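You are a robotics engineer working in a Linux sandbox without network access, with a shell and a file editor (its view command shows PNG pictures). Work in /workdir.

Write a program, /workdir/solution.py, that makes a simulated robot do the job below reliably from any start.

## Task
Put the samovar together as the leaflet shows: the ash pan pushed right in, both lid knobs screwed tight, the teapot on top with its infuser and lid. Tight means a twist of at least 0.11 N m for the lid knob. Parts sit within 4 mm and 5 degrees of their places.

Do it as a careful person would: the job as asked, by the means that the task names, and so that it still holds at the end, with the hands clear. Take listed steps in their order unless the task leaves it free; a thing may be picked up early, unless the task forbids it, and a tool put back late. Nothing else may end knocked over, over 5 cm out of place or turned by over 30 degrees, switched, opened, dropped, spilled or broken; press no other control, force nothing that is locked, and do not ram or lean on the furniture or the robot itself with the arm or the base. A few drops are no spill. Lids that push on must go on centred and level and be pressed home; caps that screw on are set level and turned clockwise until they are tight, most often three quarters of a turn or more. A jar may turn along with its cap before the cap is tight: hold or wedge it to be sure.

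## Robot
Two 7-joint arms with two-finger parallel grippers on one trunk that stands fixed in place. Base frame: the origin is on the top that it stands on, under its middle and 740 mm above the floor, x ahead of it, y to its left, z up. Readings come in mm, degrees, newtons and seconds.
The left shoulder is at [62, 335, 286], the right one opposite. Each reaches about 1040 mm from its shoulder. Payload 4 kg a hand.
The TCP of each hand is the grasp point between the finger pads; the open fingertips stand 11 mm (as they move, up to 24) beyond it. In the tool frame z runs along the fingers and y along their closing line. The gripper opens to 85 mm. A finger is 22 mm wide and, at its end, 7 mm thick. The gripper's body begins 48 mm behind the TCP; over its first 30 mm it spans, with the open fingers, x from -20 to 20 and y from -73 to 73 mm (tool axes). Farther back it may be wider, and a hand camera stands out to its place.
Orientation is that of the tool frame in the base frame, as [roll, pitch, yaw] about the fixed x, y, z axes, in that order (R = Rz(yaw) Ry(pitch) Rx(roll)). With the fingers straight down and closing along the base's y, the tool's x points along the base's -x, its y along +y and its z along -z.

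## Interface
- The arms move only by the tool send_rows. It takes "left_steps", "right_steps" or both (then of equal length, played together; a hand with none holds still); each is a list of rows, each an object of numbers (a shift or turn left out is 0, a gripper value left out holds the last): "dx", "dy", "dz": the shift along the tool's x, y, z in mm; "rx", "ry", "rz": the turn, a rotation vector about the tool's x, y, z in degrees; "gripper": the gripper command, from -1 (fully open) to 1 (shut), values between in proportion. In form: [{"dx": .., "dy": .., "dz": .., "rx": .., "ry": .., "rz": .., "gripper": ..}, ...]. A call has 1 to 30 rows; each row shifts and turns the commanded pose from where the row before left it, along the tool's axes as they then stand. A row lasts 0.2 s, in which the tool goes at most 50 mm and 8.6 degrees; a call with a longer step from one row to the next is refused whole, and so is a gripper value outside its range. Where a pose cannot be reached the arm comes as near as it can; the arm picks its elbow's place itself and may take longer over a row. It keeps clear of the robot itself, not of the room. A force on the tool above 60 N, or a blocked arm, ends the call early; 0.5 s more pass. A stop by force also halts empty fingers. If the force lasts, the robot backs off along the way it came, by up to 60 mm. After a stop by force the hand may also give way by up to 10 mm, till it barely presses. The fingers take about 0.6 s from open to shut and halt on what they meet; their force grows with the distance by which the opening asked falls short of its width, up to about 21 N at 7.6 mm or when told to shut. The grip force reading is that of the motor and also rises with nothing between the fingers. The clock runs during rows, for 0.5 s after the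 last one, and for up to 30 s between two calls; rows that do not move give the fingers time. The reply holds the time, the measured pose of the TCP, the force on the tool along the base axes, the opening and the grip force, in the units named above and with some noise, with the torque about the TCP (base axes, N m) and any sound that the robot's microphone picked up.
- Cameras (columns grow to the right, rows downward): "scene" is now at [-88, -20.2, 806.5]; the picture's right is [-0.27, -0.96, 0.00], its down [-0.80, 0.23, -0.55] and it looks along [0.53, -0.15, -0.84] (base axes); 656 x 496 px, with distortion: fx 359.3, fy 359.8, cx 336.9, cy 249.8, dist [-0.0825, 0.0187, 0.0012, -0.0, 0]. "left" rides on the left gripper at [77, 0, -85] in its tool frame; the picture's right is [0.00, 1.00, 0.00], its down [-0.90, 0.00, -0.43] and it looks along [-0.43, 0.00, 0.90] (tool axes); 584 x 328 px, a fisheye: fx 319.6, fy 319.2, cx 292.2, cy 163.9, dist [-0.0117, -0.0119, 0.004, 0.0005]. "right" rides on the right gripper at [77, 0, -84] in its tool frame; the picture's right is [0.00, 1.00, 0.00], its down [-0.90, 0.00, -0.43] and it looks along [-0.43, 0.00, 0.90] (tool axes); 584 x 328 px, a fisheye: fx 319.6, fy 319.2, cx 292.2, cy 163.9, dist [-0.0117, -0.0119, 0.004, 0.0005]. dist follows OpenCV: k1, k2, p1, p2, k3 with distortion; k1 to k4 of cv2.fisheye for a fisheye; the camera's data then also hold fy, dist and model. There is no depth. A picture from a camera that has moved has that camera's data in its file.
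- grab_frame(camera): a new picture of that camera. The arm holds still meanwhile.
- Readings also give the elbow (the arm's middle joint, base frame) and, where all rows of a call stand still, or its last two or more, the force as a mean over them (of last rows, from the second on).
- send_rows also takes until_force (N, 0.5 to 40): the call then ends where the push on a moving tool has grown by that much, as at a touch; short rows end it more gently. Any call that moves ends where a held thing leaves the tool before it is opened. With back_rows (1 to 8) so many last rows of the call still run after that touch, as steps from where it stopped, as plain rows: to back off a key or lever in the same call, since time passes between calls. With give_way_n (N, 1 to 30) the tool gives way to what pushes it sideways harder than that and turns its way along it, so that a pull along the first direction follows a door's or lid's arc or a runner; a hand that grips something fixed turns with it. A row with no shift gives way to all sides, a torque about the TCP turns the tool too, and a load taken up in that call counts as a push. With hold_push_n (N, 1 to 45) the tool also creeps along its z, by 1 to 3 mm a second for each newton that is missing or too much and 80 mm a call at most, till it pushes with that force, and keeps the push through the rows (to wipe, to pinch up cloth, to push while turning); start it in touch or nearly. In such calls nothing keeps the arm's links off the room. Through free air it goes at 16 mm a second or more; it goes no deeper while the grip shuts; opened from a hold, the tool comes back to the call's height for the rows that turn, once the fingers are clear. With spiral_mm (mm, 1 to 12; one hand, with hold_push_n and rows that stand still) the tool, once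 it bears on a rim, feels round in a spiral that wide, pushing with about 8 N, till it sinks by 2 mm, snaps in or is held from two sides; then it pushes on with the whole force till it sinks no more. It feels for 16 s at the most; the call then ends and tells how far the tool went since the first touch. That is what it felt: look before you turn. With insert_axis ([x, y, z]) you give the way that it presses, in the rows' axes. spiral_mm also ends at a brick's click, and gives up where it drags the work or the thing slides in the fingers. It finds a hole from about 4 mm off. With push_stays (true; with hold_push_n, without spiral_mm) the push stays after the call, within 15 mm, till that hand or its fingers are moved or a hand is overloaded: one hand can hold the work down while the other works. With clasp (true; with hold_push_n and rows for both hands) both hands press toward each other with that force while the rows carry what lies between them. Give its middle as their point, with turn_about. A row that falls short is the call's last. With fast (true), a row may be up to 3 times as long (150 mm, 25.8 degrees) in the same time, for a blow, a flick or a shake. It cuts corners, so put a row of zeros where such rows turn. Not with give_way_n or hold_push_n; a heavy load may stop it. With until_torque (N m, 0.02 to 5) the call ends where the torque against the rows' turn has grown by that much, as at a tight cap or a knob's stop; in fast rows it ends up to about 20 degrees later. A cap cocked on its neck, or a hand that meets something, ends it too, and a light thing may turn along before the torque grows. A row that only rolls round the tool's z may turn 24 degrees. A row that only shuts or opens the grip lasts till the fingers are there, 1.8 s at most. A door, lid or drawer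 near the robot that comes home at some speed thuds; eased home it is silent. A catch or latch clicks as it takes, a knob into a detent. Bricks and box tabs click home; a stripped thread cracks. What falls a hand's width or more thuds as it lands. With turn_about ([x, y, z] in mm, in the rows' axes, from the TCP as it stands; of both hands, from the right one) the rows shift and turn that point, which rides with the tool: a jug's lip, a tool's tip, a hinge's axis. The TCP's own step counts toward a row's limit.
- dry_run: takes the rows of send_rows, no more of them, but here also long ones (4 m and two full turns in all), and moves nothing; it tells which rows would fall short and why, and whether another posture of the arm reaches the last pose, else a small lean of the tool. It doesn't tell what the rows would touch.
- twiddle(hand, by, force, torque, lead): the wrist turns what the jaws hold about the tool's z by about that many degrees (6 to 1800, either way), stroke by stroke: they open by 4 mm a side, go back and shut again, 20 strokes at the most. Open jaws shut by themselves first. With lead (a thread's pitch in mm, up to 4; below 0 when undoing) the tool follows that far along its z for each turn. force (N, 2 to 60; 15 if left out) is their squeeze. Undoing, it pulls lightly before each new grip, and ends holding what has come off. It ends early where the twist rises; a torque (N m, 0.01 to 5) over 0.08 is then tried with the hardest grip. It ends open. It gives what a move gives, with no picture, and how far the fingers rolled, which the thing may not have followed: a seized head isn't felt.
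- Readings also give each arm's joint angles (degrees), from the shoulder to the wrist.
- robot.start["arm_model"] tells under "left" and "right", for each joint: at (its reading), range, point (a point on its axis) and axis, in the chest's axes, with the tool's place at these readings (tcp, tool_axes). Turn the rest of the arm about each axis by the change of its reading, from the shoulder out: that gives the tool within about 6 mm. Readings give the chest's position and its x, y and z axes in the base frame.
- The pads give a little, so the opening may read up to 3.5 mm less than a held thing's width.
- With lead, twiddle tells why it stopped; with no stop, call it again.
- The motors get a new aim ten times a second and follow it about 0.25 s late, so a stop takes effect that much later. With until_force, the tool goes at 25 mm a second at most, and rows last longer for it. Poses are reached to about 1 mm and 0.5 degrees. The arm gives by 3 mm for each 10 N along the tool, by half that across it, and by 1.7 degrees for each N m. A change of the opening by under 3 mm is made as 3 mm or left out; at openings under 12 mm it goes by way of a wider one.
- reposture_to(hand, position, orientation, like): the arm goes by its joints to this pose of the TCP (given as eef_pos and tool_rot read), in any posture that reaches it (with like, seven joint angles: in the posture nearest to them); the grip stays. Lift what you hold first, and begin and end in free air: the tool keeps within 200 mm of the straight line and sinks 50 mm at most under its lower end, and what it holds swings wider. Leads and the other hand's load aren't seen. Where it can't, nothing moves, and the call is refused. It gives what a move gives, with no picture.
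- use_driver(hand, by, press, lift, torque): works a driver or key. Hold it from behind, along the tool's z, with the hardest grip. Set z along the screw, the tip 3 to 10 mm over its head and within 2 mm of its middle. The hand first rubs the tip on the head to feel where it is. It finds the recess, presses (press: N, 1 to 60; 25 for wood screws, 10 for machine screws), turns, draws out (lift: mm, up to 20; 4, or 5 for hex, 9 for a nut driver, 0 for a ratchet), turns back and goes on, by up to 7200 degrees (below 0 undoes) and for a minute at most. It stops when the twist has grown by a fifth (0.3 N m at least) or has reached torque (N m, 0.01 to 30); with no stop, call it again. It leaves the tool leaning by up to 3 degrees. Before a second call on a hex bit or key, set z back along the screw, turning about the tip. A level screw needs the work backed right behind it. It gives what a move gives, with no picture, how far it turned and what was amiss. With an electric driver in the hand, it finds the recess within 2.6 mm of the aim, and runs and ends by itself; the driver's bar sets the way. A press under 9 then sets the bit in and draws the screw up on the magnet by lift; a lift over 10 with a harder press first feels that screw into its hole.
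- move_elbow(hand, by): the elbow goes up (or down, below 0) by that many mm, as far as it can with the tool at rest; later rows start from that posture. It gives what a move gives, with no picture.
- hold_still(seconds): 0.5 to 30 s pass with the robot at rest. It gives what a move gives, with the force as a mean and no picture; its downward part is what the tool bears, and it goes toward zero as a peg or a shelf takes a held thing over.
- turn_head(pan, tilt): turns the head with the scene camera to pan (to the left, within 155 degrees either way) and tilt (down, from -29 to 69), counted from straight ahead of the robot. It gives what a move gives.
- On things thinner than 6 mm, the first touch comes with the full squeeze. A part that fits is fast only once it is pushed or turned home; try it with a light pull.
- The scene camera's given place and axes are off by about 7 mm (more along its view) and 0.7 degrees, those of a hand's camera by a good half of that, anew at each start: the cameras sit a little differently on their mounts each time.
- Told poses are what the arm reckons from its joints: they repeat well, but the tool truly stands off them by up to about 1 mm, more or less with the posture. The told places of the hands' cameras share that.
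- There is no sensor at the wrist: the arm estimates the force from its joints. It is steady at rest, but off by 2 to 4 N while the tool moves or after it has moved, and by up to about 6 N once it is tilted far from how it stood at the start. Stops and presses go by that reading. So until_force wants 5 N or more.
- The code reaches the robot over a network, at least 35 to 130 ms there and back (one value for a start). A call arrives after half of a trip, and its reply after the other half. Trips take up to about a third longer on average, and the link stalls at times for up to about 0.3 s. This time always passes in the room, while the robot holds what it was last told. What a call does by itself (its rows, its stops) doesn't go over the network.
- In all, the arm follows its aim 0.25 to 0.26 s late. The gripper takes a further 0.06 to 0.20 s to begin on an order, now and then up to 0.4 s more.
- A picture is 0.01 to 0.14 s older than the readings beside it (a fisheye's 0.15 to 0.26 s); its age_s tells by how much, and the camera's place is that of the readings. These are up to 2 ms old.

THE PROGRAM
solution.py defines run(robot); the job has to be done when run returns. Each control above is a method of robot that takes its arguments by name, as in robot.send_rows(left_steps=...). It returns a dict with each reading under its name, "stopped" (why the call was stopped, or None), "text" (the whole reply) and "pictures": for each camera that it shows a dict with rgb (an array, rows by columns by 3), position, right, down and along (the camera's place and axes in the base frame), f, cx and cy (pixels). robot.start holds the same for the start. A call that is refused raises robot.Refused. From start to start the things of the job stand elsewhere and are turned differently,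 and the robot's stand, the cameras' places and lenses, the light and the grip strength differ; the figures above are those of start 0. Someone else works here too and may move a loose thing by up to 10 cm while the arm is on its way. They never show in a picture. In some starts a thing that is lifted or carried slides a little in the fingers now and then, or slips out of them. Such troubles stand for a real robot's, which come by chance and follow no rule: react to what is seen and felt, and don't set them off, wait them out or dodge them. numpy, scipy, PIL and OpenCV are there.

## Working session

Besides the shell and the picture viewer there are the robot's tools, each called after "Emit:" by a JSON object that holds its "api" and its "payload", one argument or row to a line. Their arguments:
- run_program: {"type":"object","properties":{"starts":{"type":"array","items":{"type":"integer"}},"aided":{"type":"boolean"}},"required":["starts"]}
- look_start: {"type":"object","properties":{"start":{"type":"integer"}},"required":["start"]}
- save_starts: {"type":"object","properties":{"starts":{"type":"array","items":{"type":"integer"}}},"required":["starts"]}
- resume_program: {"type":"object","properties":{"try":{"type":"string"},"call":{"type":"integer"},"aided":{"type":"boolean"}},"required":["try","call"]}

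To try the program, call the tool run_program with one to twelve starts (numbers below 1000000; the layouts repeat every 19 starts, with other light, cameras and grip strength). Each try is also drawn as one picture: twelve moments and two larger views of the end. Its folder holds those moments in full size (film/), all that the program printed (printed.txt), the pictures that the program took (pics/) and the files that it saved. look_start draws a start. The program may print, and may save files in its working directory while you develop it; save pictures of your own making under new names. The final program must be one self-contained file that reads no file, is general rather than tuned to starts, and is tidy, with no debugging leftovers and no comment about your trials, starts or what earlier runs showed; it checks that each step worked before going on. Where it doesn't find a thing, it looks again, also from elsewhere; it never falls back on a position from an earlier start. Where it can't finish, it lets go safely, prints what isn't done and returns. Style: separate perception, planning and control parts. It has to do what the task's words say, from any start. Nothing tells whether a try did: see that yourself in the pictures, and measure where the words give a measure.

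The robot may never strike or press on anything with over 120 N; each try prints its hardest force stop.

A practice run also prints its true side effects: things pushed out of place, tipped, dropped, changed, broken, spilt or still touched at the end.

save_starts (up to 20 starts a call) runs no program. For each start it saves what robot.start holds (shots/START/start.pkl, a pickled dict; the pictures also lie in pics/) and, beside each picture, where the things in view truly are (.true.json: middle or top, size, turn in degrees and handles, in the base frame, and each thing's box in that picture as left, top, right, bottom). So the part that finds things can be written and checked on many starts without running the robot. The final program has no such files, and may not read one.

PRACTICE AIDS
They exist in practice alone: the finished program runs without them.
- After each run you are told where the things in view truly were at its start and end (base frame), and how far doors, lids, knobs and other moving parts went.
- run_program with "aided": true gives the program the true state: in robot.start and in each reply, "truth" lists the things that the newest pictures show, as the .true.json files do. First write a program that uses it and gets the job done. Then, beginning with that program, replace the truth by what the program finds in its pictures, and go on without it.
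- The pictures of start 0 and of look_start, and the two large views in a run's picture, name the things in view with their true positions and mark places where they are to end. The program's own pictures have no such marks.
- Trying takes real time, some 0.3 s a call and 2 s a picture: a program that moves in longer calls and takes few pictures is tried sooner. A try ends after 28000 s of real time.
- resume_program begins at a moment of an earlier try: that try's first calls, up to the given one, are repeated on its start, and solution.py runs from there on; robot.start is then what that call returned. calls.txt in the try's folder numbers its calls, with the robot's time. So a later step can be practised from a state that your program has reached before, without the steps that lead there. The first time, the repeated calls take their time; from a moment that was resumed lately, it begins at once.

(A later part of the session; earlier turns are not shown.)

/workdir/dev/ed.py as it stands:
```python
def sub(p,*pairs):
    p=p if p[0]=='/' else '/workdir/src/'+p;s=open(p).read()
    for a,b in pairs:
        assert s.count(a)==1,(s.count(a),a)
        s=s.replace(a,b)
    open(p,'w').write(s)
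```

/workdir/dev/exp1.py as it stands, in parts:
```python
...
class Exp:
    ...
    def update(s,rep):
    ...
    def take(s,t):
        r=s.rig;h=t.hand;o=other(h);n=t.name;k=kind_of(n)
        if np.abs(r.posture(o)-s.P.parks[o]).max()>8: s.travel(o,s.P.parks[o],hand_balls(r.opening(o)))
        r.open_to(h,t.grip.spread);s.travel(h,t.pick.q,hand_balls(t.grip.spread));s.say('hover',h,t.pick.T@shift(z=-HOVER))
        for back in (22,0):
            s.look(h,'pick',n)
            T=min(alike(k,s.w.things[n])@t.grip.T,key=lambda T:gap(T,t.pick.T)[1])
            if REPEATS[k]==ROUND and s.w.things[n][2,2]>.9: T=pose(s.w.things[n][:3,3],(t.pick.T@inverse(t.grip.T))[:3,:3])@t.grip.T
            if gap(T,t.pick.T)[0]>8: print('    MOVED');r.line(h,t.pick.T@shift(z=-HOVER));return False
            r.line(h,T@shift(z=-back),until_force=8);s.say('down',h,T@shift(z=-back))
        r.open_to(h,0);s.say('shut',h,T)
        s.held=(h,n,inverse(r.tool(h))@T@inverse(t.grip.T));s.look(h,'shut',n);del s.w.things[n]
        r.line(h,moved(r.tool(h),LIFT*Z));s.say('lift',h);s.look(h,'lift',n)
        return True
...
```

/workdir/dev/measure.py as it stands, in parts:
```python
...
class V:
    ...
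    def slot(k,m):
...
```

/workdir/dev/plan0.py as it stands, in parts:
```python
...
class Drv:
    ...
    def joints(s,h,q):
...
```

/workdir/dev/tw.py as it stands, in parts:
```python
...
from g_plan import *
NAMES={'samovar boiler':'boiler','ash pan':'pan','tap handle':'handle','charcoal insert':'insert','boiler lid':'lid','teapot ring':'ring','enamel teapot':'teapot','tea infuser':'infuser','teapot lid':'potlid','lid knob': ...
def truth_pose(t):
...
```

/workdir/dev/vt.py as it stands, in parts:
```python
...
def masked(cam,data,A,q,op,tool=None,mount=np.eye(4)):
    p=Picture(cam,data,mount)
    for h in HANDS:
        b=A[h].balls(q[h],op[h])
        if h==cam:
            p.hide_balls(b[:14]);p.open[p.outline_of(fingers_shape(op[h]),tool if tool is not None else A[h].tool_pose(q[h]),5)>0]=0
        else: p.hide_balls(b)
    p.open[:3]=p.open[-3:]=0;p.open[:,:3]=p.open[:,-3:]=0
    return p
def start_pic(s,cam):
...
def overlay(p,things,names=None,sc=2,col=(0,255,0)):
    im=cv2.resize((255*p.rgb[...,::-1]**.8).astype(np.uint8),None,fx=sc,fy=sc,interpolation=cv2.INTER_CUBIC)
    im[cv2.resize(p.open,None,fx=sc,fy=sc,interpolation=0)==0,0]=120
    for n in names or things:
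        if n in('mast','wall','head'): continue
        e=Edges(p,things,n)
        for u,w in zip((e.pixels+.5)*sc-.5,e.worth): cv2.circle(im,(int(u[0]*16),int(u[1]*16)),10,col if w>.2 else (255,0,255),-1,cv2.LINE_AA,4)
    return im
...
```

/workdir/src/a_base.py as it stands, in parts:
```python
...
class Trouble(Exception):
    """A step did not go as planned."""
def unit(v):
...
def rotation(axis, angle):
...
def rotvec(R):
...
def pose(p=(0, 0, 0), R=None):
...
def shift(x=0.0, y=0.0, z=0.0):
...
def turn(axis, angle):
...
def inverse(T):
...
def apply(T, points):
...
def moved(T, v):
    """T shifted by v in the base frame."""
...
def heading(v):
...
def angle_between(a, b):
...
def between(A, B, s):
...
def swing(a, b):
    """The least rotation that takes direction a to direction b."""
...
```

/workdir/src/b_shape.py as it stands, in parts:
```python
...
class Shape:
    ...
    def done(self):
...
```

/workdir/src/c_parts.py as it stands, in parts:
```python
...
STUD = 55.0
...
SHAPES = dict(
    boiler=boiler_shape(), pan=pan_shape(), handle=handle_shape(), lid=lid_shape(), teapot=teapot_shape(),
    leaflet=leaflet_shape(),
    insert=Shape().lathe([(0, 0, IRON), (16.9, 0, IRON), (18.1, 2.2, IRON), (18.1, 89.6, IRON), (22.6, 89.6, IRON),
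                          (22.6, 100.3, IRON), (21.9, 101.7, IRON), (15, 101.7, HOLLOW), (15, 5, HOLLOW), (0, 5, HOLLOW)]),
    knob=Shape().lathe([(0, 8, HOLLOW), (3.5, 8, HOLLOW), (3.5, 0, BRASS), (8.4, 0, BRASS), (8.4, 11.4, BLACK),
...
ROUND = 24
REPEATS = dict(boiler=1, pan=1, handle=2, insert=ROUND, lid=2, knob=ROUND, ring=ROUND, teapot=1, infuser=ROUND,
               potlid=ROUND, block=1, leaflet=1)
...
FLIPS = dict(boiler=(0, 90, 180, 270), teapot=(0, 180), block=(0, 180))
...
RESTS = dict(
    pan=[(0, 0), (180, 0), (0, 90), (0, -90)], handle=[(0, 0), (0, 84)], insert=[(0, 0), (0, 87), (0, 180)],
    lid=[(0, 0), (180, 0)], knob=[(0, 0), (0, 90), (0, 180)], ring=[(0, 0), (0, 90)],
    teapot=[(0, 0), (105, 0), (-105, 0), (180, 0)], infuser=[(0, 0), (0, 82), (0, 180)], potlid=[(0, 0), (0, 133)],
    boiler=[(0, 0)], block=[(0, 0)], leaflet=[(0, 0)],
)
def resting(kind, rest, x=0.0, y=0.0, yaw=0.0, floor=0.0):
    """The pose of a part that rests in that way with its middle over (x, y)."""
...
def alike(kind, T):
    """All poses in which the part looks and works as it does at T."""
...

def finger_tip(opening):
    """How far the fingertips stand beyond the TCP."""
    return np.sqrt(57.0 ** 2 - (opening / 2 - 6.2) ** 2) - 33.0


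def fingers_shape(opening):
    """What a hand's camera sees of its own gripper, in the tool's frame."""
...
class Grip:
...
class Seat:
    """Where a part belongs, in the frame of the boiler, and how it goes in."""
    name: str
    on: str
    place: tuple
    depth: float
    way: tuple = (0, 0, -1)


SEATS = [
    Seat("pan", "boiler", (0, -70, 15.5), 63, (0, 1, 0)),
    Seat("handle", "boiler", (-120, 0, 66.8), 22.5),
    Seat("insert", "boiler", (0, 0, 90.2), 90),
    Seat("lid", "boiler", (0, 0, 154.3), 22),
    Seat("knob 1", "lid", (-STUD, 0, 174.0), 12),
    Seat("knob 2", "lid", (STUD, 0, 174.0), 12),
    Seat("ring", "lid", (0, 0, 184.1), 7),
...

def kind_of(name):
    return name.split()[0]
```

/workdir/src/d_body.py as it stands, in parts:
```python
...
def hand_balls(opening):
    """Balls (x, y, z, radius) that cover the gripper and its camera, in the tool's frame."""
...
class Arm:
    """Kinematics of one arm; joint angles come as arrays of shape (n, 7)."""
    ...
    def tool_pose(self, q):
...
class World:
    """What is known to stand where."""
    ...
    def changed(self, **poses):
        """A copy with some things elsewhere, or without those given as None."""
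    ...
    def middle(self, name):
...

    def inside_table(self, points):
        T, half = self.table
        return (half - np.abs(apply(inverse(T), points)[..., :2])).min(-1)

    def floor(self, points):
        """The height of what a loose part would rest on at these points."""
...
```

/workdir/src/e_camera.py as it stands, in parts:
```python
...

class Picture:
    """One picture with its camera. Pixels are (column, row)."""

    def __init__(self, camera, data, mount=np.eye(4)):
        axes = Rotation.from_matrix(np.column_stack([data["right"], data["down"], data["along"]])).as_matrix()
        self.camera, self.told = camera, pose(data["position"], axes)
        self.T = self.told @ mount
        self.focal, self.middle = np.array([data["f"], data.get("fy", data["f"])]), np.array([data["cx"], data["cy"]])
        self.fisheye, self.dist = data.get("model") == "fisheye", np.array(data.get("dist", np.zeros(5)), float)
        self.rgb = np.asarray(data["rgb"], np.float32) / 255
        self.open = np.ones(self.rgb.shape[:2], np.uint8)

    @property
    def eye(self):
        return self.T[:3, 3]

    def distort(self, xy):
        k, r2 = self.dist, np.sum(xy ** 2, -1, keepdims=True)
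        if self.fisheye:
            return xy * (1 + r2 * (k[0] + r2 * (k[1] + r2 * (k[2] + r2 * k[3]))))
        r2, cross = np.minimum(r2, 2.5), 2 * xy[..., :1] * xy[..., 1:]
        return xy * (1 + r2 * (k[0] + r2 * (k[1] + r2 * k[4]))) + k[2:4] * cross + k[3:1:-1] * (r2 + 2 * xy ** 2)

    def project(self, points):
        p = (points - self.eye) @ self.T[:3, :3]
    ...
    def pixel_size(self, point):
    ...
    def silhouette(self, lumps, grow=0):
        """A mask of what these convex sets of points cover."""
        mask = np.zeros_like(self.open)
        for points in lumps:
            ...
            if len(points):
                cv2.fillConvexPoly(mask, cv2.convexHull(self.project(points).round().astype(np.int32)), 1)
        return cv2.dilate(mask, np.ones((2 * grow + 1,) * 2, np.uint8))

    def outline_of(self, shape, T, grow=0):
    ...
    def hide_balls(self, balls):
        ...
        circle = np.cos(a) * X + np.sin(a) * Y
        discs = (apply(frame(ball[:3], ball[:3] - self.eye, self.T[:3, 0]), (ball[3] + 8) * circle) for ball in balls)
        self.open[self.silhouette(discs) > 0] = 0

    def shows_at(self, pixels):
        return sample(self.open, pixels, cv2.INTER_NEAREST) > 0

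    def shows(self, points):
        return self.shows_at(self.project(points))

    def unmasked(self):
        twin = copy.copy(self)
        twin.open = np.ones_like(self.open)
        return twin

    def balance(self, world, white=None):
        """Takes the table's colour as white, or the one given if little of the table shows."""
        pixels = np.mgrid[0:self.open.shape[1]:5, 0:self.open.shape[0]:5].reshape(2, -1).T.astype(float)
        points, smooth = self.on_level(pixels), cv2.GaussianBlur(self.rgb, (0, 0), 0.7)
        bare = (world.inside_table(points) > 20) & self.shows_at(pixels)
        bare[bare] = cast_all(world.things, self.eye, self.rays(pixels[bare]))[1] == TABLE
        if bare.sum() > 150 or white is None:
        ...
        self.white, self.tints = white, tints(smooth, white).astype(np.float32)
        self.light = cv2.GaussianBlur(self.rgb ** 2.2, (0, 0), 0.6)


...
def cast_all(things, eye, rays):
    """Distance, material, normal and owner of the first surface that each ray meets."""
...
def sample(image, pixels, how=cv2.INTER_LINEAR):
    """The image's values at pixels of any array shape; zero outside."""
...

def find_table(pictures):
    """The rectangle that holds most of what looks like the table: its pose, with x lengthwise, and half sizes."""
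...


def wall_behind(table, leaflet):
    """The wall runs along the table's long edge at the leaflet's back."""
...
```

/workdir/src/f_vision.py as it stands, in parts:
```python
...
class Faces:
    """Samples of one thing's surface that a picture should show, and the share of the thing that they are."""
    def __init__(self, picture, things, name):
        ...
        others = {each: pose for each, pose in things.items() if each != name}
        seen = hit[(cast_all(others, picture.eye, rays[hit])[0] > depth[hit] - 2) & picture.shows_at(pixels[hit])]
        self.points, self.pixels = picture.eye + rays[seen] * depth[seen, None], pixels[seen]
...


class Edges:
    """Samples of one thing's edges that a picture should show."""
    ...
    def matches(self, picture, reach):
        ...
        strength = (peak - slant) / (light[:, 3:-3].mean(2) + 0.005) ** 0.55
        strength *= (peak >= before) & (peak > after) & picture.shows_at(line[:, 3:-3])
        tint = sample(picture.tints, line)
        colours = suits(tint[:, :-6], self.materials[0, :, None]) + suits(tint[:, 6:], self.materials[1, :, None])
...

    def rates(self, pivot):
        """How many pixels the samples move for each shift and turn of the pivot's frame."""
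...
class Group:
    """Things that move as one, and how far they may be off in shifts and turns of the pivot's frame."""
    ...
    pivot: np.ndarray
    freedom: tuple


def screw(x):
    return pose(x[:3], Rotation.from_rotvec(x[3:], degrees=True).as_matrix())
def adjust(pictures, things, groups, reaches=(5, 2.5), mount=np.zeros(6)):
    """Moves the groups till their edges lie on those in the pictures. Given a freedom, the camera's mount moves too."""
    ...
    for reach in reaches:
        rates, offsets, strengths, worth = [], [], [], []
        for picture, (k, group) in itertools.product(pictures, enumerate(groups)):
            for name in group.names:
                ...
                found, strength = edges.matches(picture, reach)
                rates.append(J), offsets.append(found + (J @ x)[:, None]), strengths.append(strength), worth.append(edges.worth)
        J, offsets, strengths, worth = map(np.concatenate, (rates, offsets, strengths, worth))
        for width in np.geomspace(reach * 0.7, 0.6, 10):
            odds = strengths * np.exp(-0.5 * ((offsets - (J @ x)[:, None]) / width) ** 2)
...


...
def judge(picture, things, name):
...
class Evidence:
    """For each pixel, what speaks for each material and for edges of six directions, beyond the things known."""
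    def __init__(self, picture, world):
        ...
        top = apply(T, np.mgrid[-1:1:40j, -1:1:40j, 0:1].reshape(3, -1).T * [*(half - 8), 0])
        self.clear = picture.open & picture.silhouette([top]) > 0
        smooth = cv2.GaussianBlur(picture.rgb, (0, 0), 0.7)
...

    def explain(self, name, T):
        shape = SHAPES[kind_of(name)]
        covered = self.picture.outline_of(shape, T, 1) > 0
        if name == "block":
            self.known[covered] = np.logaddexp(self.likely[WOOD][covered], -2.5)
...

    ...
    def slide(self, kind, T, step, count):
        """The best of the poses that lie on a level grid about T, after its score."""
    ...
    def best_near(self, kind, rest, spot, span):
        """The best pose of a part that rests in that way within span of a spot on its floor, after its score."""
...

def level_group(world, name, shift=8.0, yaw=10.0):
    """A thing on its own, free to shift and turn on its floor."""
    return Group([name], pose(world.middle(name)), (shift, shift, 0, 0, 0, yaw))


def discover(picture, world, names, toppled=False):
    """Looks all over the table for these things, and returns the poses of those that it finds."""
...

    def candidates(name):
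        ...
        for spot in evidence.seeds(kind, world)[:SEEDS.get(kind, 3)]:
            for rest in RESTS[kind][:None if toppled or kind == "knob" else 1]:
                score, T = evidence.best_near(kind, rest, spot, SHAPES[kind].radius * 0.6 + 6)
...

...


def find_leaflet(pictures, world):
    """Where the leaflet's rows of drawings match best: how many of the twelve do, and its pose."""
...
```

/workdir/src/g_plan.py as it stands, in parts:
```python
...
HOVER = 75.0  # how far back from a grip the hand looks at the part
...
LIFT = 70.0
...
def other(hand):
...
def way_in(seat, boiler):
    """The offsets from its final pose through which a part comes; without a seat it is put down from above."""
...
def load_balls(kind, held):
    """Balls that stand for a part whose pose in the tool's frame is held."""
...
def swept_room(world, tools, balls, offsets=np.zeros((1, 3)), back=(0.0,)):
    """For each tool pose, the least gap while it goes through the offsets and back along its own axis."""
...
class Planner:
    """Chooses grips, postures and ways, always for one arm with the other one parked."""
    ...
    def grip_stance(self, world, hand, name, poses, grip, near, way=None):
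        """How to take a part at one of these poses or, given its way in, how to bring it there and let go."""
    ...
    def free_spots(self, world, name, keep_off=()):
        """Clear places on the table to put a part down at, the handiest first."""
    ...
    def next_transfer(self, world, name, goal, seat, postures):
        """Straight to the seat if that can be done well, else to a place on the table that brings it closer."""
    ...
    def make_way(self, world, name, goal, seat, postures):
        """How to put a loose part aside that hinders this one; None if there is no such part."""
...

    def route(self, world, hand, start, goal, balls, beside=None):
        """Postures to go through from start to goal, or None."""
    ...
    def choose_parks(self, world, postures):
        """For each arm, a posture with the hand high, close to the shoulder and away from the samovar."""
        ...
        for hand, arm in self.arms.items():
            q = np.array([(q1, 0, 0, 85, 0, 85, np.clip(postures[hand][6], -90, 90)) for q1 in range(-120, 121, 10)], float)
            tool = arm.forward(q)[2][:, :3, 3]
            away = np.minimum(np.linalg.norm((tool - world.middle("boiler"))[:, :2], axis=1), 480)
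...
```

View /tmp/m.png

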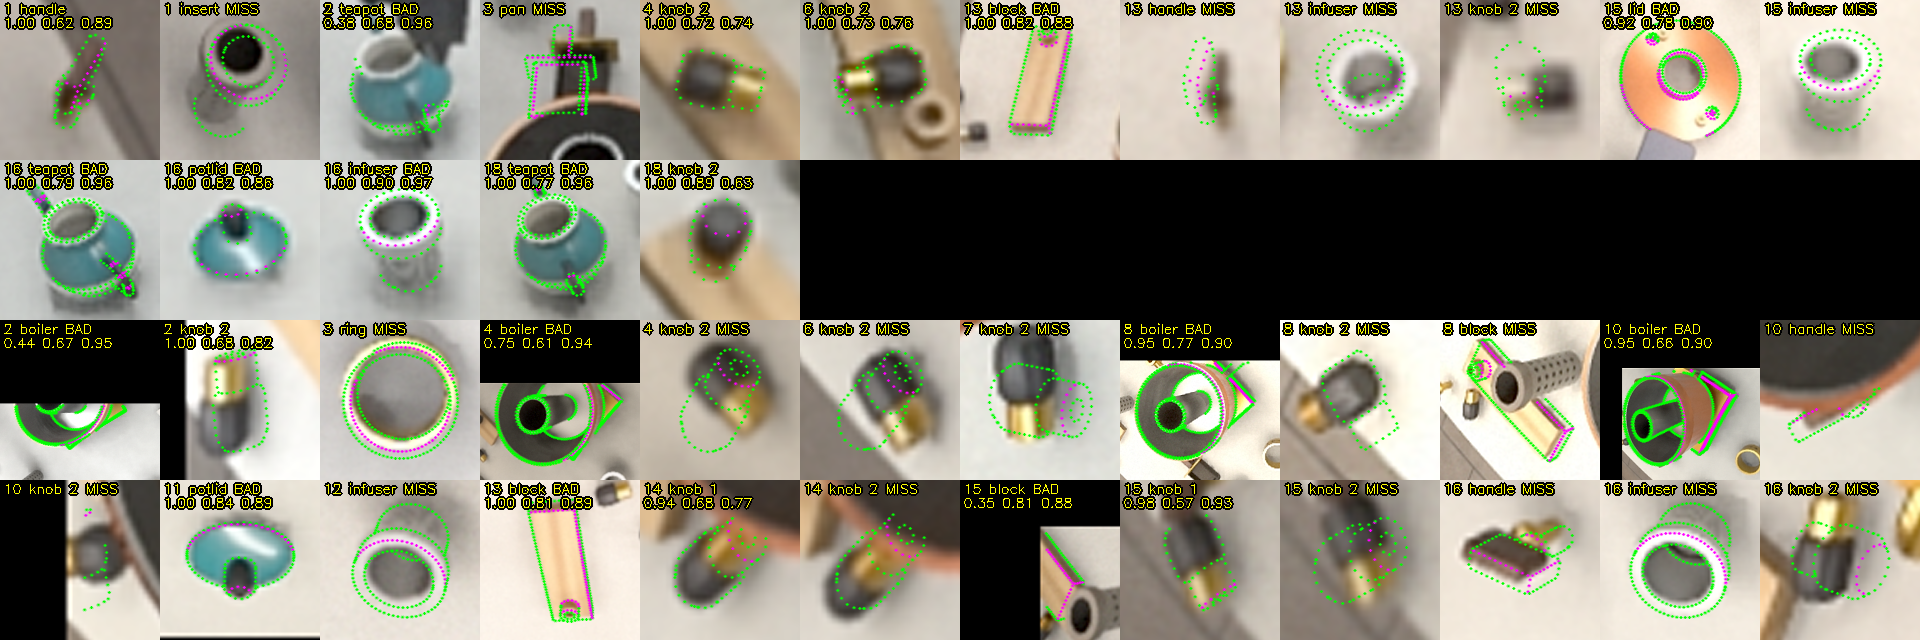

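```bash
cd /workdir && grep -v "look" runs/008_start4/printed.txt | cut -c1-210 | sed -n '1,75p'; sed -n '1,30p' runs/008_start4/calls.txt | cut -c1-220
```

```text
pan right seat lean -15 cost 47 [56. 57. 12. 56.  6. 67. 94.] [ 39.  52.  -0.  65. -16.  66. -76.]
    swing None [-11.  -1.  11.  92.  15.  84. 103.] [25. -1. 24.  1.  1.  0. -0.]
    swing None [-50.   0.   0.  85.   0.  85.  90.] [29. -1. 29.  1.  1. -0. -1.]
    hover t17 op 27.5 F [-0.5 -0.7  0.3] ('err', array([-0.26,  0.31, -0.59]), array([-0.08,  0.06,  0.17])) q [55. 57. 11. 55.  7. 67. 93.]  {}
    down t20 op 27.5 F [-0.2  0.   0.2] ('err', array([ 0.41, -0.42,  0.7 ]), array([-0.02,  0.14, -0.23])) q [54. 60. 10. 57.  7. 62. 93.]  {}
    down t21 op 27.5 F [-0.2  1.2 -0.4] ('err', array([-0.46,  0.04, -0.65]), array([ 0.1 , -0.19,  0.05])) q [54. 62. 10. 58.  7. 59. 92.]  {}
    shut t22 op 14.0 F [-0.1  0.9 -0.3] ('err', array([ 0.04,  0.24, -0.15]), array([ 0.1 , -0.19,  0.05])) q [54. 62. 10. 58.  7. 59. 92.]  {}
    lift t24 op 14.0 F [ 0.3  0.1 -1.9]  q [53. 57.  9. 55.  8. 67. 94.]  {}
    inhand err [2.16 0.31 2.17] tilt 4
    entry t38 op 14.0 F [ 0.7 -0.3 -0.9] ('err', array([-0.5 , -0.21, -0.5 ]), array([-0.14,  0.13,  0.05])) q [ 39.  57.   0.  67. -17.  60. -74.]  {}
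    inhand err [1.72 0.67 2.23] tilt 4
    in t39 op 14.0 F [-0.8  0.6 -1.9] ('err', array([ 43.72, -42.84,  -0.  ]), array([ 0.07, -0.21, -0.05])) q [ 40.  57.   0.  68. -18.  59. -74.] stopped in row 5 (right hand): the force on the tool changed b
    rest t40 op 14.0 F [-0.7  0.6 -2. ] ('err', array([ 43.92, -42.94,  -0.1 ]), array([ 0.  , -0.28, -0.05])) q [ 40.  57.   0.  67. -18.  59. -74.]  {}
    spiral t50 op 14.0 F [ 5.5 -4.4  1.5] ('err', array([ 2.12, -2.94,  6.  ]), array([-3.06, -3.58, -0.27])) q [ 49.  55.   3.  68. -16.  57. -83.]  {}
334.0, 707.0]
right_eef_pos: [429.8, 158.2, 47.6]
right_tool_rot: [-179.9, 10.4, -44.2]
right_contact_force: [5.5, -4.4, 1.5]
right_mean force: [5.12, -4.15, -0.01]
right_wrist_torque: [0.18, 0.14, 0.11]
right_opening: 14.0
right_grasp_force: 28.6
right_joint angles: [49.1, 55.2, 3.2, 68.4, -15.5, 57.0, -82.9]
right_elbow: [289.9, -72.0, 525.9]
right joints allow a turn about the tool's z of: [110.0, -300.0]
the right tool went since the first touch: [-40.5, 38.4, 6.1]
chest position: [0.1, 0.2, 285.8]
chest axes: [[1.0, 0.0, 0.0], [0.0, 1.0, 0.0], [0.0, 0.0, 1.0]]
head pan, tilt: [11.6, 60.9]
    press t51 op 14.0 F [ 4.6 -4.   1.5] ('err', array([-3.38,  2.86,  5.5 ]), array([-2.99, -3.51, -0.17])) q [ 50.  55.   3.  68. -16.  57. -84.]  {}
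    back t55 op 28.1 F [ 0.7  1.1 -0.6]  q [ 49.  50.   4.  65. -15.  65. -84.]  {}
handle right seat lean 0 cost 22 [ 63.  21.   0. 119.  -0.  40. -32.] [ 72.  39.  -0.  78.   0.  63. -26.]
    swing None [-50.   0.   0.  85.   0.  85.  90.] [29. -1. 29.  1.  1. -0. -1.]
    hover t62 op 43.2 F [1.1 1.2 0.4] ('err', array([0.2 , 0.1 , 0.18]), array([ 0.09,  0.05, -0.  ])) q [ 61.  21.  -2. 119.   1.  40. -33.]  {}
    down t64 op 43.2 F [0.4 0.4 0.9] ('err', array([-0.5 , -0.2 ,  0.08]), array([-0.1 ,  0.17, -0.1 ])) q [ 62.  28.  -2. 122.   1.  30. -33.]  {}
    down t66 op 43.2 F [-0.5  0.8  0.1] ('err', array([ 0.1 , -0.4 , -0.12]), array([ 0.07, -0.31, -0.1 ])) q [ 62.  31.  -1. 123.   2.  25. -34.]  {}
    shut t68 op 30.1 F [-0.4  0.6  0.3] ('err', array([ 0.1 , -0.3 ,  0.18]), array([ 0.07, -0.31, -0.1 ])) q [ 62.  31.  -1. 123.   2.  25. -34.]  {}
    lift t69 op 30.1 F [-0.4  0.7 -0.4]  q [ 62.  22.  -2. 119.   1.  39. -34.]  {}
    inhand err [-0.29  0.49  0.3 ] tilt 1
    entry t74 op 30.1 F [ 0.7  1.3 -1. ] ('err', array([ 0.29, -0.35,  0.95]), array([ 0.  , -0.14,  0.1 ])) q [ 72.  40.  -2.  80.   2.  60. -28.]  {}
    inhand err [-0.69  0.25  0.2 ] tilt 0
    in t76 op 30.1 F [0.5 0.7 0.4] ('err', array([-0.11,  0.25,  1.85]), array([ 0.  , -0.14,  0.1 ])) q [ 72.  42.  -2.  81.   2.  57. -28.] stopped in row 8 (right hand): the force on the tool changed by as m
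    rest t77 op 30.1 F [0.3 0.6 0.1] ('err', array([-0.11,  0.25,  1.85]), array([ 0.  , -0.14,  0.1 ])) q [ 72.  42.  -2.  81.   2.  57. -28.]  {}
    back t81 op 42.8 F [-0.4  0.6 -0.9]  q [ 71.  37.  -2.  75.   2.  68. -28.]  {}
insert left seat lean 0 cost 28 [40. 44. -0. 63.  0. 73. 88.] [ 13.  -7.   1. 111.   0.  76.  92.]
    swing None [-20.   0.   0.  85.   0.  85.  90.] [ 9. -0.  9.  0. -0.  0. -0.]
    hover t94 op 59.2 F [ 0.3 -0.5  1.1] ('err', array([-0.22,  0.03, -1.07]), array([-0. ,  0. ,  0.1])) q [39. 44. -2. 63.  2. 73. 87.]  {}
    down t97 op 59.2 F [-1.4  0.   1.4] ('err', array([ 0.38, -0.37,  0.43]), array([0.06, 0.08, 0.1 ])) q [38. 47. -3. 68.  2. 66. 87.]  {}
    down t98 op 59.2 F [-1.8  0.   0.5] ('err', array([-0.12,  0.03,  0.43]), array([-0. ,  0. ,  0.1])) q [38. 48. -3. 69.  2. 63. 87.]  {}
    shut t100 op 43.6 F [-2.1  0.2  0.4] ('err', array([-0.12, -0.07,  0.83]), array([-0.06, -0.08, -0.3 ])) q [38. 48. -3. 69.  2. 63. 87.]  {}
    lift t101 op 43.6 F [-1.4 -0.4 -0.7]  q [39. 44. -2. 64.  2. 73. 88.]  {}
    inhand err [ 0.18 -0.11 -0.1 ] tilt 0
    entry t107 op 43.6 F [-0.6 -0.3  0.7] ('err', array([-0.81, -0.02,  0.25]), array([-0.1 ,  0.02, -0.2 ])) q [ 13.  -6.   1. 114.   0.  72.  92.]  {}
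    inhand err [-0.02 -0.47  0.3 ] tilt 0
    in t113 op 43.6 F [-2.3  0.5  2.7] ('err', array([-0.21, -0.02,  4.05]), array([-0.1 ,  0.02, -0.2 ])) q [ 13.   0.   1. 127.  -0.  52.  93.] stopped in row 25 (left hand): the force on the tool changed by 
    rest t114 op 43.6 F [-2.   0.3  2.3] ('err', array([-0.21, -0.02,  4.05]), array([-0.1 ,  0.02, -0.2 ])) q [ 13.   0.   1. 127.  -0.  52.  93.]  {}
    spiral t122 op 43.6 F [-2.5 -1.1  1.4] ('err', array([-0.21,  2.38,  2.95]), array([-0.46, -0.2 ,  1.  ])) q [ 12.   0.   2. 127.  -0.  52.  93.] stopped in row 3 (left hand): it sank and bears again, or is
.2, -0.6]
right_mean force: [0.14, -0.2, -0.63]
right_wrist_torque: [0.23, 0.1, 0.01]
right_opening: 42.8
right_grasp_force: 0.0
right_joint angles: [-11.3, -0.1, 8.8, 85.0, -0.1, 85.3, 89.7]
right_elbow: [59.8, -335.0, 707.0]
left joints allow a turn about the tool's z of: [80.0, -260.0]
the left tool went since the first touch: [0.0, 2.6, -0.9]
chest position: [0.1, 0.2, 285.8]
chest axes: [[1.0, 0.0, 0.0], [0.0, 1.0, 0.0], [0.0, 0.0, 1.0]]
head pan, tilt: [11.6, 60.9]
stopped in row 3 (left hand): it sank and bears again, or is held from two sides; the commanded pose is now the measured one
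    back t125 op 59.2 F [-0.8 -0.4 -0.3]  q [ 12.  -6.   2. 117.  -0.  68.  92.]  {}
lid left seat lean 0 cost 16 [ 80.  33.  -0. 100.   0.  47.  59.] [ 13.  -2.   1. 123.   0.  59. 138.]
    swing None [-20.   0.   0.  85.   0.  85.  90.] [ 9. -0.  9.  0. -0.  0. -0.]
    hover t132 op 70.0 F [0.1 0.6 0.9] ('err', array([-0.6 , -0.2 , -0.66]), array([ 0.27, -0.16, -0.1 ])) q [ 78.  33.  -3. 100.   3.  47.  56.]  {}
    down t134 op 70.0 F [-0.7  0.7  1.7] ('err', array([ 0.2 , -0.1 ,  0.84]), array([-0.13,  0.15,  0.  ])) q [ 78.  38.  -2. 103.   2.  39.  58.]  {}
1 4.4 s reposture_to
2 7.1 s reposture_to
3 9.5 s reposture_to
4 13.0 s reposture_to
5 14.1 s send_rows
6 17.1 s reposture_to
7 17.1 s grab_frame
8 19.8 s send_rows
9 19.8 s grab_frame
10 21.3 s send_rows
11 22.5 s send_rows
12 22.5 s grab_frame
13 23.9 s send_rows
14 23.9 s grab_frame
15 27.1 s reposture_to
16 30.1 s reposture_to
17 32.9 s reposture_to
18 35.6 s reposture_to
19 35.7 s grab_frame
20 36.9 s send_rows
21 37.7 s send_rows
22 37.7 s grab_frame
23 39.4 s send_rows
24 40.4 s hold_still
25 40.5 s grab_frame
26 49.6 s send_rows
27 49.7 s grab_frame
28 51.1 s send_rows
29 51.1 s grab_frame
30 52.5 s send_rows
```

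```bash
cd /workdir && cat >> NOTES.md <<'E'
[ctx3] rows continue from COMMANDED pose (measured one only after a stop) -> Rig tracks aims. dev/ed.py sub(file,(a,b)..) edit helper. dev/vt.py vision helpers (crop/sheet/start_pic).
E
PYTHONPATH=dev python3 - <<'E'
from ed import sub
sub('e_camera.py',('''        self.open = np.ones(self.rgb.shape[:2], np.uint8)
''','''        self.range = np.zeros(self.rgb.shape[:2], np.float32)  # how far each pixel sees before the robot is in the way
        self.range[3:-3, 3:-3] = FAR
        self.white = self.tints = self.light = None
'''),('class Picture:','FAR = 1e5\n\n\nclass Picture:'),
('''    def distort(self''','''    @property
    def open(self):
        return self.range == FAR

    def distort(self'''),
('mask = np.zeros_like(self.open)','mask = np.zeros(self.range.shape, np.uint8)'),
('np.ones((2 * grow + 1,) * 2, np.uint8))','np.ones((2 * grow + 1,) * 2, np.uint8)) > 0'),
('''        discs = (apply(frame(ball[:3], ball[:3] - self.eye, self.T[:3, 0]), (ball[3] + 8) * circle) for ball in balls)
        self.open[self.silhouette(discs) > 0] = 0
''','''        for ball in balls:
            way = ball[:3] - self.eye
            covered = self.silhouette([apply(frame(ball[:3], way, self.T[:3, 0]), (ball[3] + 8) * circle)])
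            self.range[covered] = np.minimum(self.range[covered], np.linalg.norm(way) - ball[3])
'''),
('''    def shows_at(self, pixels):
        return sample(self.open, pixels, cv2.INTER_NEAREST) > 0

    def shows(self, points):
        return self.shows_at(self.project(points))
''','''    def shows_at(self, pixels, depth):
        return sample(self.range, pixels, cv2.INTER_NEAREST) > depth

    def shows(self, points):
        return self.shows_at(self.project(points), np.linalg.norm(points - self.eye, axis=-1))
'''),
('twin.open = np.ones_like(self.open)','twin.range = np.full_like(self.range, FAR)'),
('''        pixels = np.mgrid[0:self.open.shape[1]:5, 0:self.open.shape[0]:5]''','''        pixels = np.mgrid[0:self.rgb.shape[1]:5, 0:self.rgb.shape[0]:5]'''),
('& self.shows_at(pixels)\n','& self.shows(points)\n'),
('''        self.light = cv2.GaussianBlur(self.rgb ** 2.2, (0, 0), 0.6)
''','''        self.light = cv2.GaussianBlur((self.rgb * 0.75 / white.mean()).astype(np.float32) ** 2.2, (0, 0), 0.6)
'''))
sub('f_vision.py',('picture.shows_at(pixels[hit])]','picture.shows_at(pixels[hit], depth[hit])]'),
('''        strength *= (peak >= before) & (peak > after) & picture.shows_at(line[:, 3:-3])
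''','''        shown = picture.shows_at(line[:, 3:-3], np.linalg.norm(self.points - picture.eye, axis=1)[:, None])
        strength *= (peak >= before) & (peak > after) & shown
'''),
('picture.open & picture.silhouette([top]) > 0','picture.open & picture.silhouette([top])'),
('''        shape = SHAPES[kind_of(name)]
        covered = self.picture.outline_of(shape, T, 1) > 0
''','''        covered = self.picture.outline_of(SHAPES[kind_of(name)], T, 1)
'''),
('def discover(picture, world, names, toppled=False):','def discover(picture, world, names, fallen=()):'),
('[:None if toppled or kind == "knob" else 1]','[:None if kind in (*fallen, "knob") else 1]'),
('''def level_group(world, name, shift=8.0, yaw=10.0):
    """A thing on its own, free to shift and turn on its floor."""
    return Group([name], pose(world.middle(name)), (shift, shift, 0, 0, 0, yaw))
''','''def level_group(world, name, slack=8.0, yaw=10.0):
    """A thing on its own, free to shift and turn on its floor."""
    return Group([name], pose(world.middle(name)), (slack, slack, 0, 0, 0, yaw))
'''),
('''    freedom: tuple

''','''    freedom: tuple
    focus: float = np.inf  # edges farther than this from the pivot count little

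'''),
('''                rates.append(J), offsets.append(found + (J @ x)[:, None]), strengths.append(strength), worth.append(edges.worth)
        J, offsets, strengths, worth = map(np.concatenate, (rates, offsets, strengths, worth))
''','''                near = np.exp(-np.sum((edges.points - group.pivot[:3, 3]) ** 2, 1) / group.focus ** 2)
                rows.append((J, found + (J @ x)[:, None], strength, edges.worth * (0.05 + near)))
        J, offsets, strengths, worth = map(np.concatenate, zip(*rows))
'''),('        rates, offsets, strengths, worth = [], [], [], []\n','        rows = []\n'))
sub('/workdir/dev/vt.py',('p.open[p.outline_of(fingers_shape(op[h]),tool if tool is not None else A[h].tool_pose(q[h]),5)>0]=0','p.range[p.outline_of(fingers_shape(op[h]),tool if tool is not None else A[h].tool_pose(q[h]),5)]=0'),
('    p.open[:3]=p.open[-3:]=0;p.open[:,:3]=p.open[:,-3:]=0\n',''),('cv2.resize(p.open,','cv2.resize(p.open.astype(np.uint8),'))
sub('c_parts.py',('def finger_tip(','''def nearest_alike(kind, T, near):
    """Of the poses in which the part looks and works as it does at T, the one that is turned most like near."""
    if REPEATS[kind] == ROUND:
        return pose(T[:3, 3], swing(near[:3, 2], T[:3, 2]) @ near[:3, :3])
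    return min(alike(kind, T), key=lambda each: gap(each, near)[1])


def finger_tip('''),
('''def kind_of(name):''','''PLACES = {"boiler": np.eye(4), **{seat.name: pose(seat.place) for seat in SEATS}}


def kind_of(name):'''))
sub('d_body.py',('''    def inside_table(''','''    def goal(self, seat):
        """Where a part is to sit, given where the part that carries it does."""
        boiler = self.things["boiler"]
        carrier = nearest_alike(seat.on, self.things[seat.on], boiler @ PLACES[seat.on])
        return pose([*apply(carrier @ inverse(PLACES[seat.on]), seat.place)[:2], seat.place[2]], boiler[:3, :3])

    def inside_table('''))
sub('g_plan.py',('''            q = np.array([(q1, 0, 0, 85, 0, 85, np.clip(postures[hand][6], -90, 90)) for q1 in range(-120, 121, 10)], float)
''','''            q = np.array([(q1, 14, 0, 66, 0, 100, np.clip(postures[hand][6], -90, 90)) for q1 in range(-120, 121, 10)], float)
'''),
('''    def route(self''','''    def set_down(self, world, name, hand, grip, near):
        """How to put the part in the hand down on a free place, upright if that can be done."""
        kind, spots = kind_of(name), self.free_spots(world, name)
        for rest, spot in itertools.product(RESTS[kind], spots):
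            goals = [alike(kind, resting(kind, rest, *spot[:2], yaw)) for yaw in range(0, 360, 45)]
            found = [self.grip_stance(world, hand, name, poses, grip, near, way_in(None, None)) for poses in goals]
            if any(found):
                return min(filter(None, found), key=lambda stance: stance.cost)
        return None

    def view(self, world, hand, point, distance, near, closer=0.0):
        """A stance from which the hand's camera sees a point, and from which the hand can come that much closer."""
        aims = [(0, 0)] + list(itertools.product(range(0, 360, 45), (20, 40)))
        tools, costs = [], []
        for yaw, lean in aims:
            T = pose(point, rotation(Z, yaw)) @ turn(Y, 180 + lean) @ shift(z=-distance)
            if world.room(np.linspace(T[:3, 3], point, 20)[None, :-4], 0.0)[0] > 5:
                tools += [T @ turn(Z, roll) for roll in range(0, 360, 45)]
                costs += [lean] * 8
        tracks = [[0 * Z, closer * T[:3, 2]] for T in tools]
        return self.stance(world, hand, tools, tracks, costs, near, hand_balls(85.0))

    def route(self'''))
E
cat > src/f_watch.py <<'E'
from f_vision import *  # DEV

NAMES = ["boiler", "block"] + [seat.name for seat in SEATS]
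HAND_MOUNT = np.array([3, 3, 3, 0.4, 0.4, 0.4])
HEAD_MOUNT = np.array([6, 6, 9, 0.8, 0.8, 0.8])


class Watcher:
    """Keeps the world up to date from pictures."""

    def __init__(self):
        self.world = World()
        self.mounts, self.whites = {}, {}
        self.grain = {}  # for each thing, the size of a pixel where it was last measured
        self.lost, self.fallen = set(), set()
        self.drawings = 0.0  # how many of the leaflet's drawings were made out
        self.spots = np.mgrid[-200:1200:35, -900:900:35, 12:13].reshape(3, -1).T.astype(float)
        self.searched = np.zeros(len(self.spots), bool)

    def picture(self, camera, data, bodies):
        """A picture with the robot masked out. Each body holds an arm's balls, its tool's pose and its opening."""
        picture = Picture(camera, data, self.mounts.get(camera, np.eye(4)))
        for hand, (balls, tool, opening) in bodies.items():
            picture.hide_balls(balls[:14] if hand == camera else balls)
            if hand == camera:
                picture.range[picture.outline_of(fingers_shape(opening), tool, 3 if hand in self.mounts else 7)] = 0
        if self.world.table is not None:
            picture.balance(self.world, self.whites.get(camera))
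            self.whites[camera] = picture.white
        return picture

    def missing(self):
        return [name for name in NAMES if name not in self.world.things or name in self.lost]

    def note(self, picture, name, T):
        self.world.things[name] = T
        self.grain[name] = picture.pixel_size(self.world.middle(name))
        self.lost.discard(name)

    def lose(self, name, fell=False):
        self.lost.add(name)
        self.fallen |= {kind_of(name)} if fell else set()
        self.searched[:] = False

    def read_room(self, pictures):
        """Finds the table, the larger things, the leaflet and the wall."""
        world = self.world
        world.table = find_table([picture for picture in pictures if picture.camera == "scene"])
        for picture in pictures:
            picture.balance(world)
            wanted = [name for name in ("boiler", "lid") if name not in world.things]
            for name, T in discover(picture, world, wanted).items() if wanted else ():
                self.note(picture, name, T)
        self.drawings, world.things["leaflet"] = find_leaflet(pictures, world)
        world.things["wall"] = wall_behind(world.table, world.things["leaflet"])

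    def sight_boiler(self, picture):
        """Finds the boiler anew, before anything is fitted to it."""
        found = discover(picture, World(table=self.world.table), ["boiler"])
        if found and picture.pixel_size(found["boiler"][:3, 3]) < 0.8 * self.grain.get("boiler", np.inf):
            self.note(picture, "boiler", found["boiler"])
        return bool(found)

    def calibrate_hand(self, pictures):
        """Finds how a hand's camera sits on its mount from several views of the boiler, and which way that faces."""
        bare, trials = World(table=self.world.table), []
        evidences = [Evidence(picture, bare) for picture in pictures]
        boiler = [Group(["boiler"], self.world.things["boiler"], (8, 8, 0, 0, 0, 5))]
        things = adjust(pictures, {"boiler": boiler[0].pivot}, boiler, (12, 6), HAND_MOUNT)
        for flip in FLIPS["boiler"]:
            T = things["boiler"] @ turn(Z, flip)
            trials.append((sum(each.slide("boiler", T, 0.0, 0)[0] * each.picture.pixel_size(T[:3, 3]) ** 2 for each in evidences), T))
        things = adjust(pictures, {"boiler": max(trials, key=lambda trial: trial[0])[1]}, boiler, (4, 2), HAND_MOUNT)
        if np.median([judge(picture, things, "boiler").quality for picture in pictures]) < 0.45:
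            raise Trouble("the views of the boiler don't agree")
        self.mounts[pictures[0].camera] = inverse(pictures[0].told) @ pictures[0].T
        self.note(pictures[-1], "boiler", things["boiler"])

    def calibrate_head(self, pictures):
        """Finds how the scene camera sits from the things that the hands have seen; forgets what only it has seen."""
        picture, world = pictures[-1], self.world
        found = discover(picture, World(table=world.table), ["boiler"])
        if found:
            ways = [apply(T, (0, 0, 120)) - picture.eye for T in (found["boiler"], world.things["boiler"])]
            picture.T = pose(picture.eye, swing(*ways) @ picture.T[:3, :3])
        self.world = world = world.changed(**{name: None for name, grain in self.grain.items() if grain > 1.8})
        adjust([picture], world.things, [Group(list(set(NAMES) & set(world.things)), np.eye(4), np.zeros(6))], (6, 3, 2), HEAD_MOUNT)
        self.mounts["scene"] = inverse(picture.told) @ picture.T
        for each in pictures:
            each.T = each.told @ self.mounts["scene"]

    def review(self, picture, leave=()):
        """Checks the loose things that a picture shows, and looks in it for those that are missing."""
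        world, absent, sought = self.world, set(), [name for name in self.missing() if name not in leave]
        for name in set(NAMES[1:]) - {*world.fitted, *leave, *sought}:
            if Faces(picture, world.things, name).share > 0.6:
                things = adjust([picture], world.things, [level_group(world, name, 3, 4)], (4, 2))
                verdict, finer = judge(picture, things, name), self.grain[name] / picture.pixel_size(world.middle(name))
                if verdict.quality < 0.3:
                    absent.add(name)
                if name in absent or finer > 1.5 or (finer > 0.8 and not verdict.found):
                    sought.append(name)
                elif finer > 0.8:
                    self.note(picture, name, things[name])
        found = discover(picture, world.changed(**dict.fromkeys(sought)), sought, self.fallen) if sought else {}
        for name, T in found.items():
            alikes = [each for each in sought if kind_of(each) == kind_of(name)]
            name = min(alikes, key=lambda each: self.strangeness(each, T, each in absent))
            self.note(picture, name, T)
            sought.remove(name)
        for name in absent.intersection(sought):
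            self.lose(name)
        spots, rays = self.spots, unit(self.spots - picture.eye)
        distance = np.linalg.norm(spots - picture.eye, axis=1)
        self.searched |= picture.shows(spots) & (distance < 520) & (cast_all(world.things, picture.eye, rays)[0] > distance - 40)

    def strangeness(self, name, T, absent):
        """How unlikely it is that the thing seen at T is the one of that name."""
        if name not in self.world.things:
            return 60.0
        distance = np.linalg.norm(apply(T, SHAPES[kind_of(name)].centre) - self.world.middle(name))
        return min(distance, 50.0) if absent or name in self.lost else distance

    def spot_to_search(self, name):
        """Where to look next for a thing; None when all of the table has been searched."""
        left = ~self.searched & (self.world.inside_table(self.spots) > 0)
        left &= self.world.changed(**{name: None}).room(self.spots[:, None], 0.0) > 5
        if not left.any():
            return None
        likely = self.world.middle(name if name in self.world.things else "boiler")
        spots = self.spots[left]
        worth = np.exp(-cdist(spots, spots, "sqeuclidean") / 130 ** 2) @ np.exp(-np.linalg.norm(spots - likely, axis=1) / 150)
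        return spots[worth.argmax()]

    def give_up_on(self, spot):
        self.searched |= np.linalg.norm(self.spots - spot, axis=1) < 80

    def measure(self, pictures, name):
        """Measures a loose part from close by."""
        world, kind = self.world, kind_of(name)
        T = world.things[name]
        steady = T[2, 2] > 0.999 and abs(T[2, 3]) < 1
        group = Group([name], pose(world.middle(name)), (3, 3, 0, 0, 0, 6) if steady else (3, 3, 1.5, 2, 2, 6))
        things = adjust(pictures, world.things, [group], (6, 3, 2))
        verdicts = [judge(picture, things, name) for picture in pictures]
        if not any(verdict.found for verdict in verdicts) or any(v.share > 0.5 and v.quality < 0.3 for v in verdicts):
            self.lose(name)
            raise Trouble(f"the {kind} is not where it was")
        self.note(pictures[-1], name, things[name])

    def follow_samovar(self, picture, focus=None):
        """Measures the boiler and all that is fitted to it as one, with most weight about a point."""
        world = self.world
        names, top = ["boiler", *world.fitted], "lid" if "lid" in world.fitted else "boiler"
        if Faces(picture, world.things, top).share < 0.1:
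            return
        things = world.things
        for wide in (False, True):
            if wide:
                T = things[top]
                evidence = Evidence(picture, world.changed(**dict.fromkeys(names)))
                for span in (110, 20):
                    spot = np.append(apply(T, SHAPES[top].centre)[:2], things[top][2, 3])
                    T = evidence.best_near(top, (0, 0), spot, span)[1]
                change = nearest_alike(top, T, things[top]) @ inverse(things[top])
                things = {**things, **{name: change @ things[name] for name in names}}
            pivot = things["boiler"] if focus is None else pose(focus)
            fitted = adjust([picture], things, [Group(names, things["boiler"], (5, 5, 0, 0, 0, 3))], (7, 3))
            fitted = adjust([picture], fitted, [Group(names, pivot, (1, 1, 0, 0, 0, 0.5), 45.0)], (2,))
            if judge(picture, fitted, top).quality > (0.5 if wide else 0.4):
                world.things.update(fitted)
                return
        raise Trouble("the samovar is not where it was")

    def in_fingers(self, picture, name, tool, held):
        """How the part in the fingers seems to lie in the tool's frame; None if it can't be made out."""
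        best = None
        for dx, dz in [(0, 0), (0, 6), (0, 12), (5, 3), (-5, 3), (0, -5)]:
            things = {**self.world.things, name: tool @ shift(dx, 0, dz) @ held}
            things = adjust([picture], things, [Group([name], tool @ shift(z=15), (4, 0.4, 4, 0.5, 8, 0.5))], (7, 3, 2))
            quality = judge(picture, things, name).quality
            if quality > (best[0] if best else 0.4):
                best = quality, inverse(tool) @ things[name]
            if quality > 0.62:
                break
        return best and best[1]

    def apart(self, picture, name, A, B):
        """By how many pixels the edges of a thing at two poses lie apart."""
        edges = Edges(picture, {name: A}, name)
        moves = picture.project(apply(B @ inverse(A), edges.points)) - edges.pixels
        return np.sqrt(np.sum(edges.worth * np.sum(moves * edges.across, 1) ** 2) / (edges.worth.sum() + 1e-6))

    def inspect(self, pictures, name):
        """Measures a part that was just let go of; False if it is not there."""
        world = self.world
        freedom = (2, 2, 1.5, 2, 2, 4)
        things = adjust(pictures, world.things, [Group([name], pose(world.middle(name)), freedom)], (7, 3, 2))
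        if max(judge(picture, things, name).quality for picture in pictures) < 0.4:
            return False
        self.note(pictures[-1], name, things[name])
        return True
E
cat > src/h_control.py <<'E'
from g_plan import *  # DEV
from f_watch import *  # DEV

# ======================================================================================
# Control
# ======================================================================================


class Rig:
    """The robot's controls, with poses as matrices."""

    def __init__(self, robot):
        self.robot, self.reading = robot, robot.start
        chest = pose(self.reading["chest position"], np.array(self.reading["chest axes"]).T)
        self.arms = {hand: Arm(self.reading["arm_model"][hand], chest) for hand in HANDS}
        self.aims = {hand: self.tool(hand) for hand in HANDS}  # the commanded poses, from which rows go on

    def call(self, control, **arguments):
        """Runs a control and returns why it stopped early, if it did."""
        try:
            self.reading = getattr(self.robot, control)(**arguments)
        except self.robot.Refused as refusal:
            raise Trouble(f"{control} was refused: {refusal}") from refusal
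        return self.reading["stopped"]

    def move(self, hand, aim, control, arguments):
        stopped = self.call(control, **arguments)
        distance, angle = gap(aim, self.tool(hand))
        if not stopped and (distance > 6 or angle > 4):
            stopped = "the arm fell short"
        self.aims[hand] = self.tool(hand) if stopped else aim
        return stopped

    def posture(self, hand):
        return np.array(self.reading[f"{hand}_joint angles"], float)

    def postures(self):
        return {hand: self.posture(hand) for hand in HANDS}

    def tool(self, hand):
        R = Rotation.from_euler("xyz", self.reading[f"{hand}_tool_rot"], degrees=True).as_matrix()
        return pose(self.reading[f"{hand}_eef_pos"], R)

    def opening(self, hand):
        return self.reading[f"{hand}_opening"]

    def force(self, hand):
        return np.array(self.reading[f"{hand}_contact_force"], float)

    def bodies(self):
        return {hand: (arm.balls(self.posture(hand), self.opening(hand)), self.tool(hand), self.opening(hand))
                for hand, arm in self.arms.items()}

    def open_to(self, hand, opening):
        self.call("send_rows", **{f"{hand}_steps": [{"gripper": float(np.clip(1 - opening / 42.5, -1, 1))}]})

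    def line(self, hand, target, step=25.0, **options):
        """Moves the tool straight to a pose, by about that many mm a row."""
        start = self.aims[hand]
        distance, angle = gap(start, target)
        count = int(np.clip(np.ceil(max(distance / step, angle / 5)), 1, 30))
        poses = [between(start, target, i / count) for i in range(count + 1)]
        moves = [inverse(a) @ b for a, b in zip(poses, poses[1:])]
        rows = [dict(zip(("dx", "dy", "dz", "rx", "ry", "rz"), map(float, [*m[:3, 3], *rotvec(m[:3, :3])]))) for m in moves]
        return self.move(hand, target, "send_rows", {f"{hand}_steps": rows, **options})

    def roll(self, hand, angle, step=14.0, **options):
        """Turns the tool about its own axis."""
        count = int(np.clip(np.ceil(abs(angle) / step), 1, 30))
        rows = [{"rz": float(angle / count)}] * count
        return self.move(hand, self.aims[hand] @ turn(Z, angle), "send_rows", {f"{hand}_steps": rows, **options})

    def swing_to(self, hand, q):
        """Goes to a posture by the joints."""
        T = self.arms[hand].tool_pose(q)
        angles = Rotation.from_matrix(T[:3, :3]).as_euler("xyz", degrees=True)
        return self.move(hand, T, "reposture_to", dict(hand=hand, position=T[:3, 3].tolist(), orientation=angles.tolist(), like=q.tolist()))

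    def twiddle(self, hand, **options):
        stopped = self.call("twiddle", hand=hand, **options)
        self.aims[hand] = self.tool(hand)
        return stopped

    def frame(self, camera):
        return self.robot.grab_frame(camera=camera)["pictures"][camera]
E
cat > src/i_job.py <<'E'
from h_control import *  # DEV

# ======================================================================================
# The job
# ======================================================================================

TIGHT = 0.16  # N m
POKES = [(0.0, 0.0)] + [(r * np.cos(a), r * np.sin(a)) for r in (1.3, 2.6) for a in np.radians([0, 180, 60, 240, 120, 300])]


@dataclass
class Load:
    """A part in the fingers. Its poses are in the tool's frame."""
    name: str
    grip: Grip
    taken: np.ndarray  # as it lay when the fingers shut
    seemed: np.ndarray  # as the camera saw it then
    held: np.ndarray  # as it lies now


def require(stopped):
    if stopped:
        raise Trouble(stopped)


class Job:
    def __init__(self, robot):
        self.rig, self.watcher = Rig(robot), Watcher()
        self.planner = Planner(self.rig.arms)
        self.hand, self.load = "left", None
        self.way_out = []  # tool poses through which the working hand gets back to free air

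    @property
    def world(self):
        return self.watcher.world
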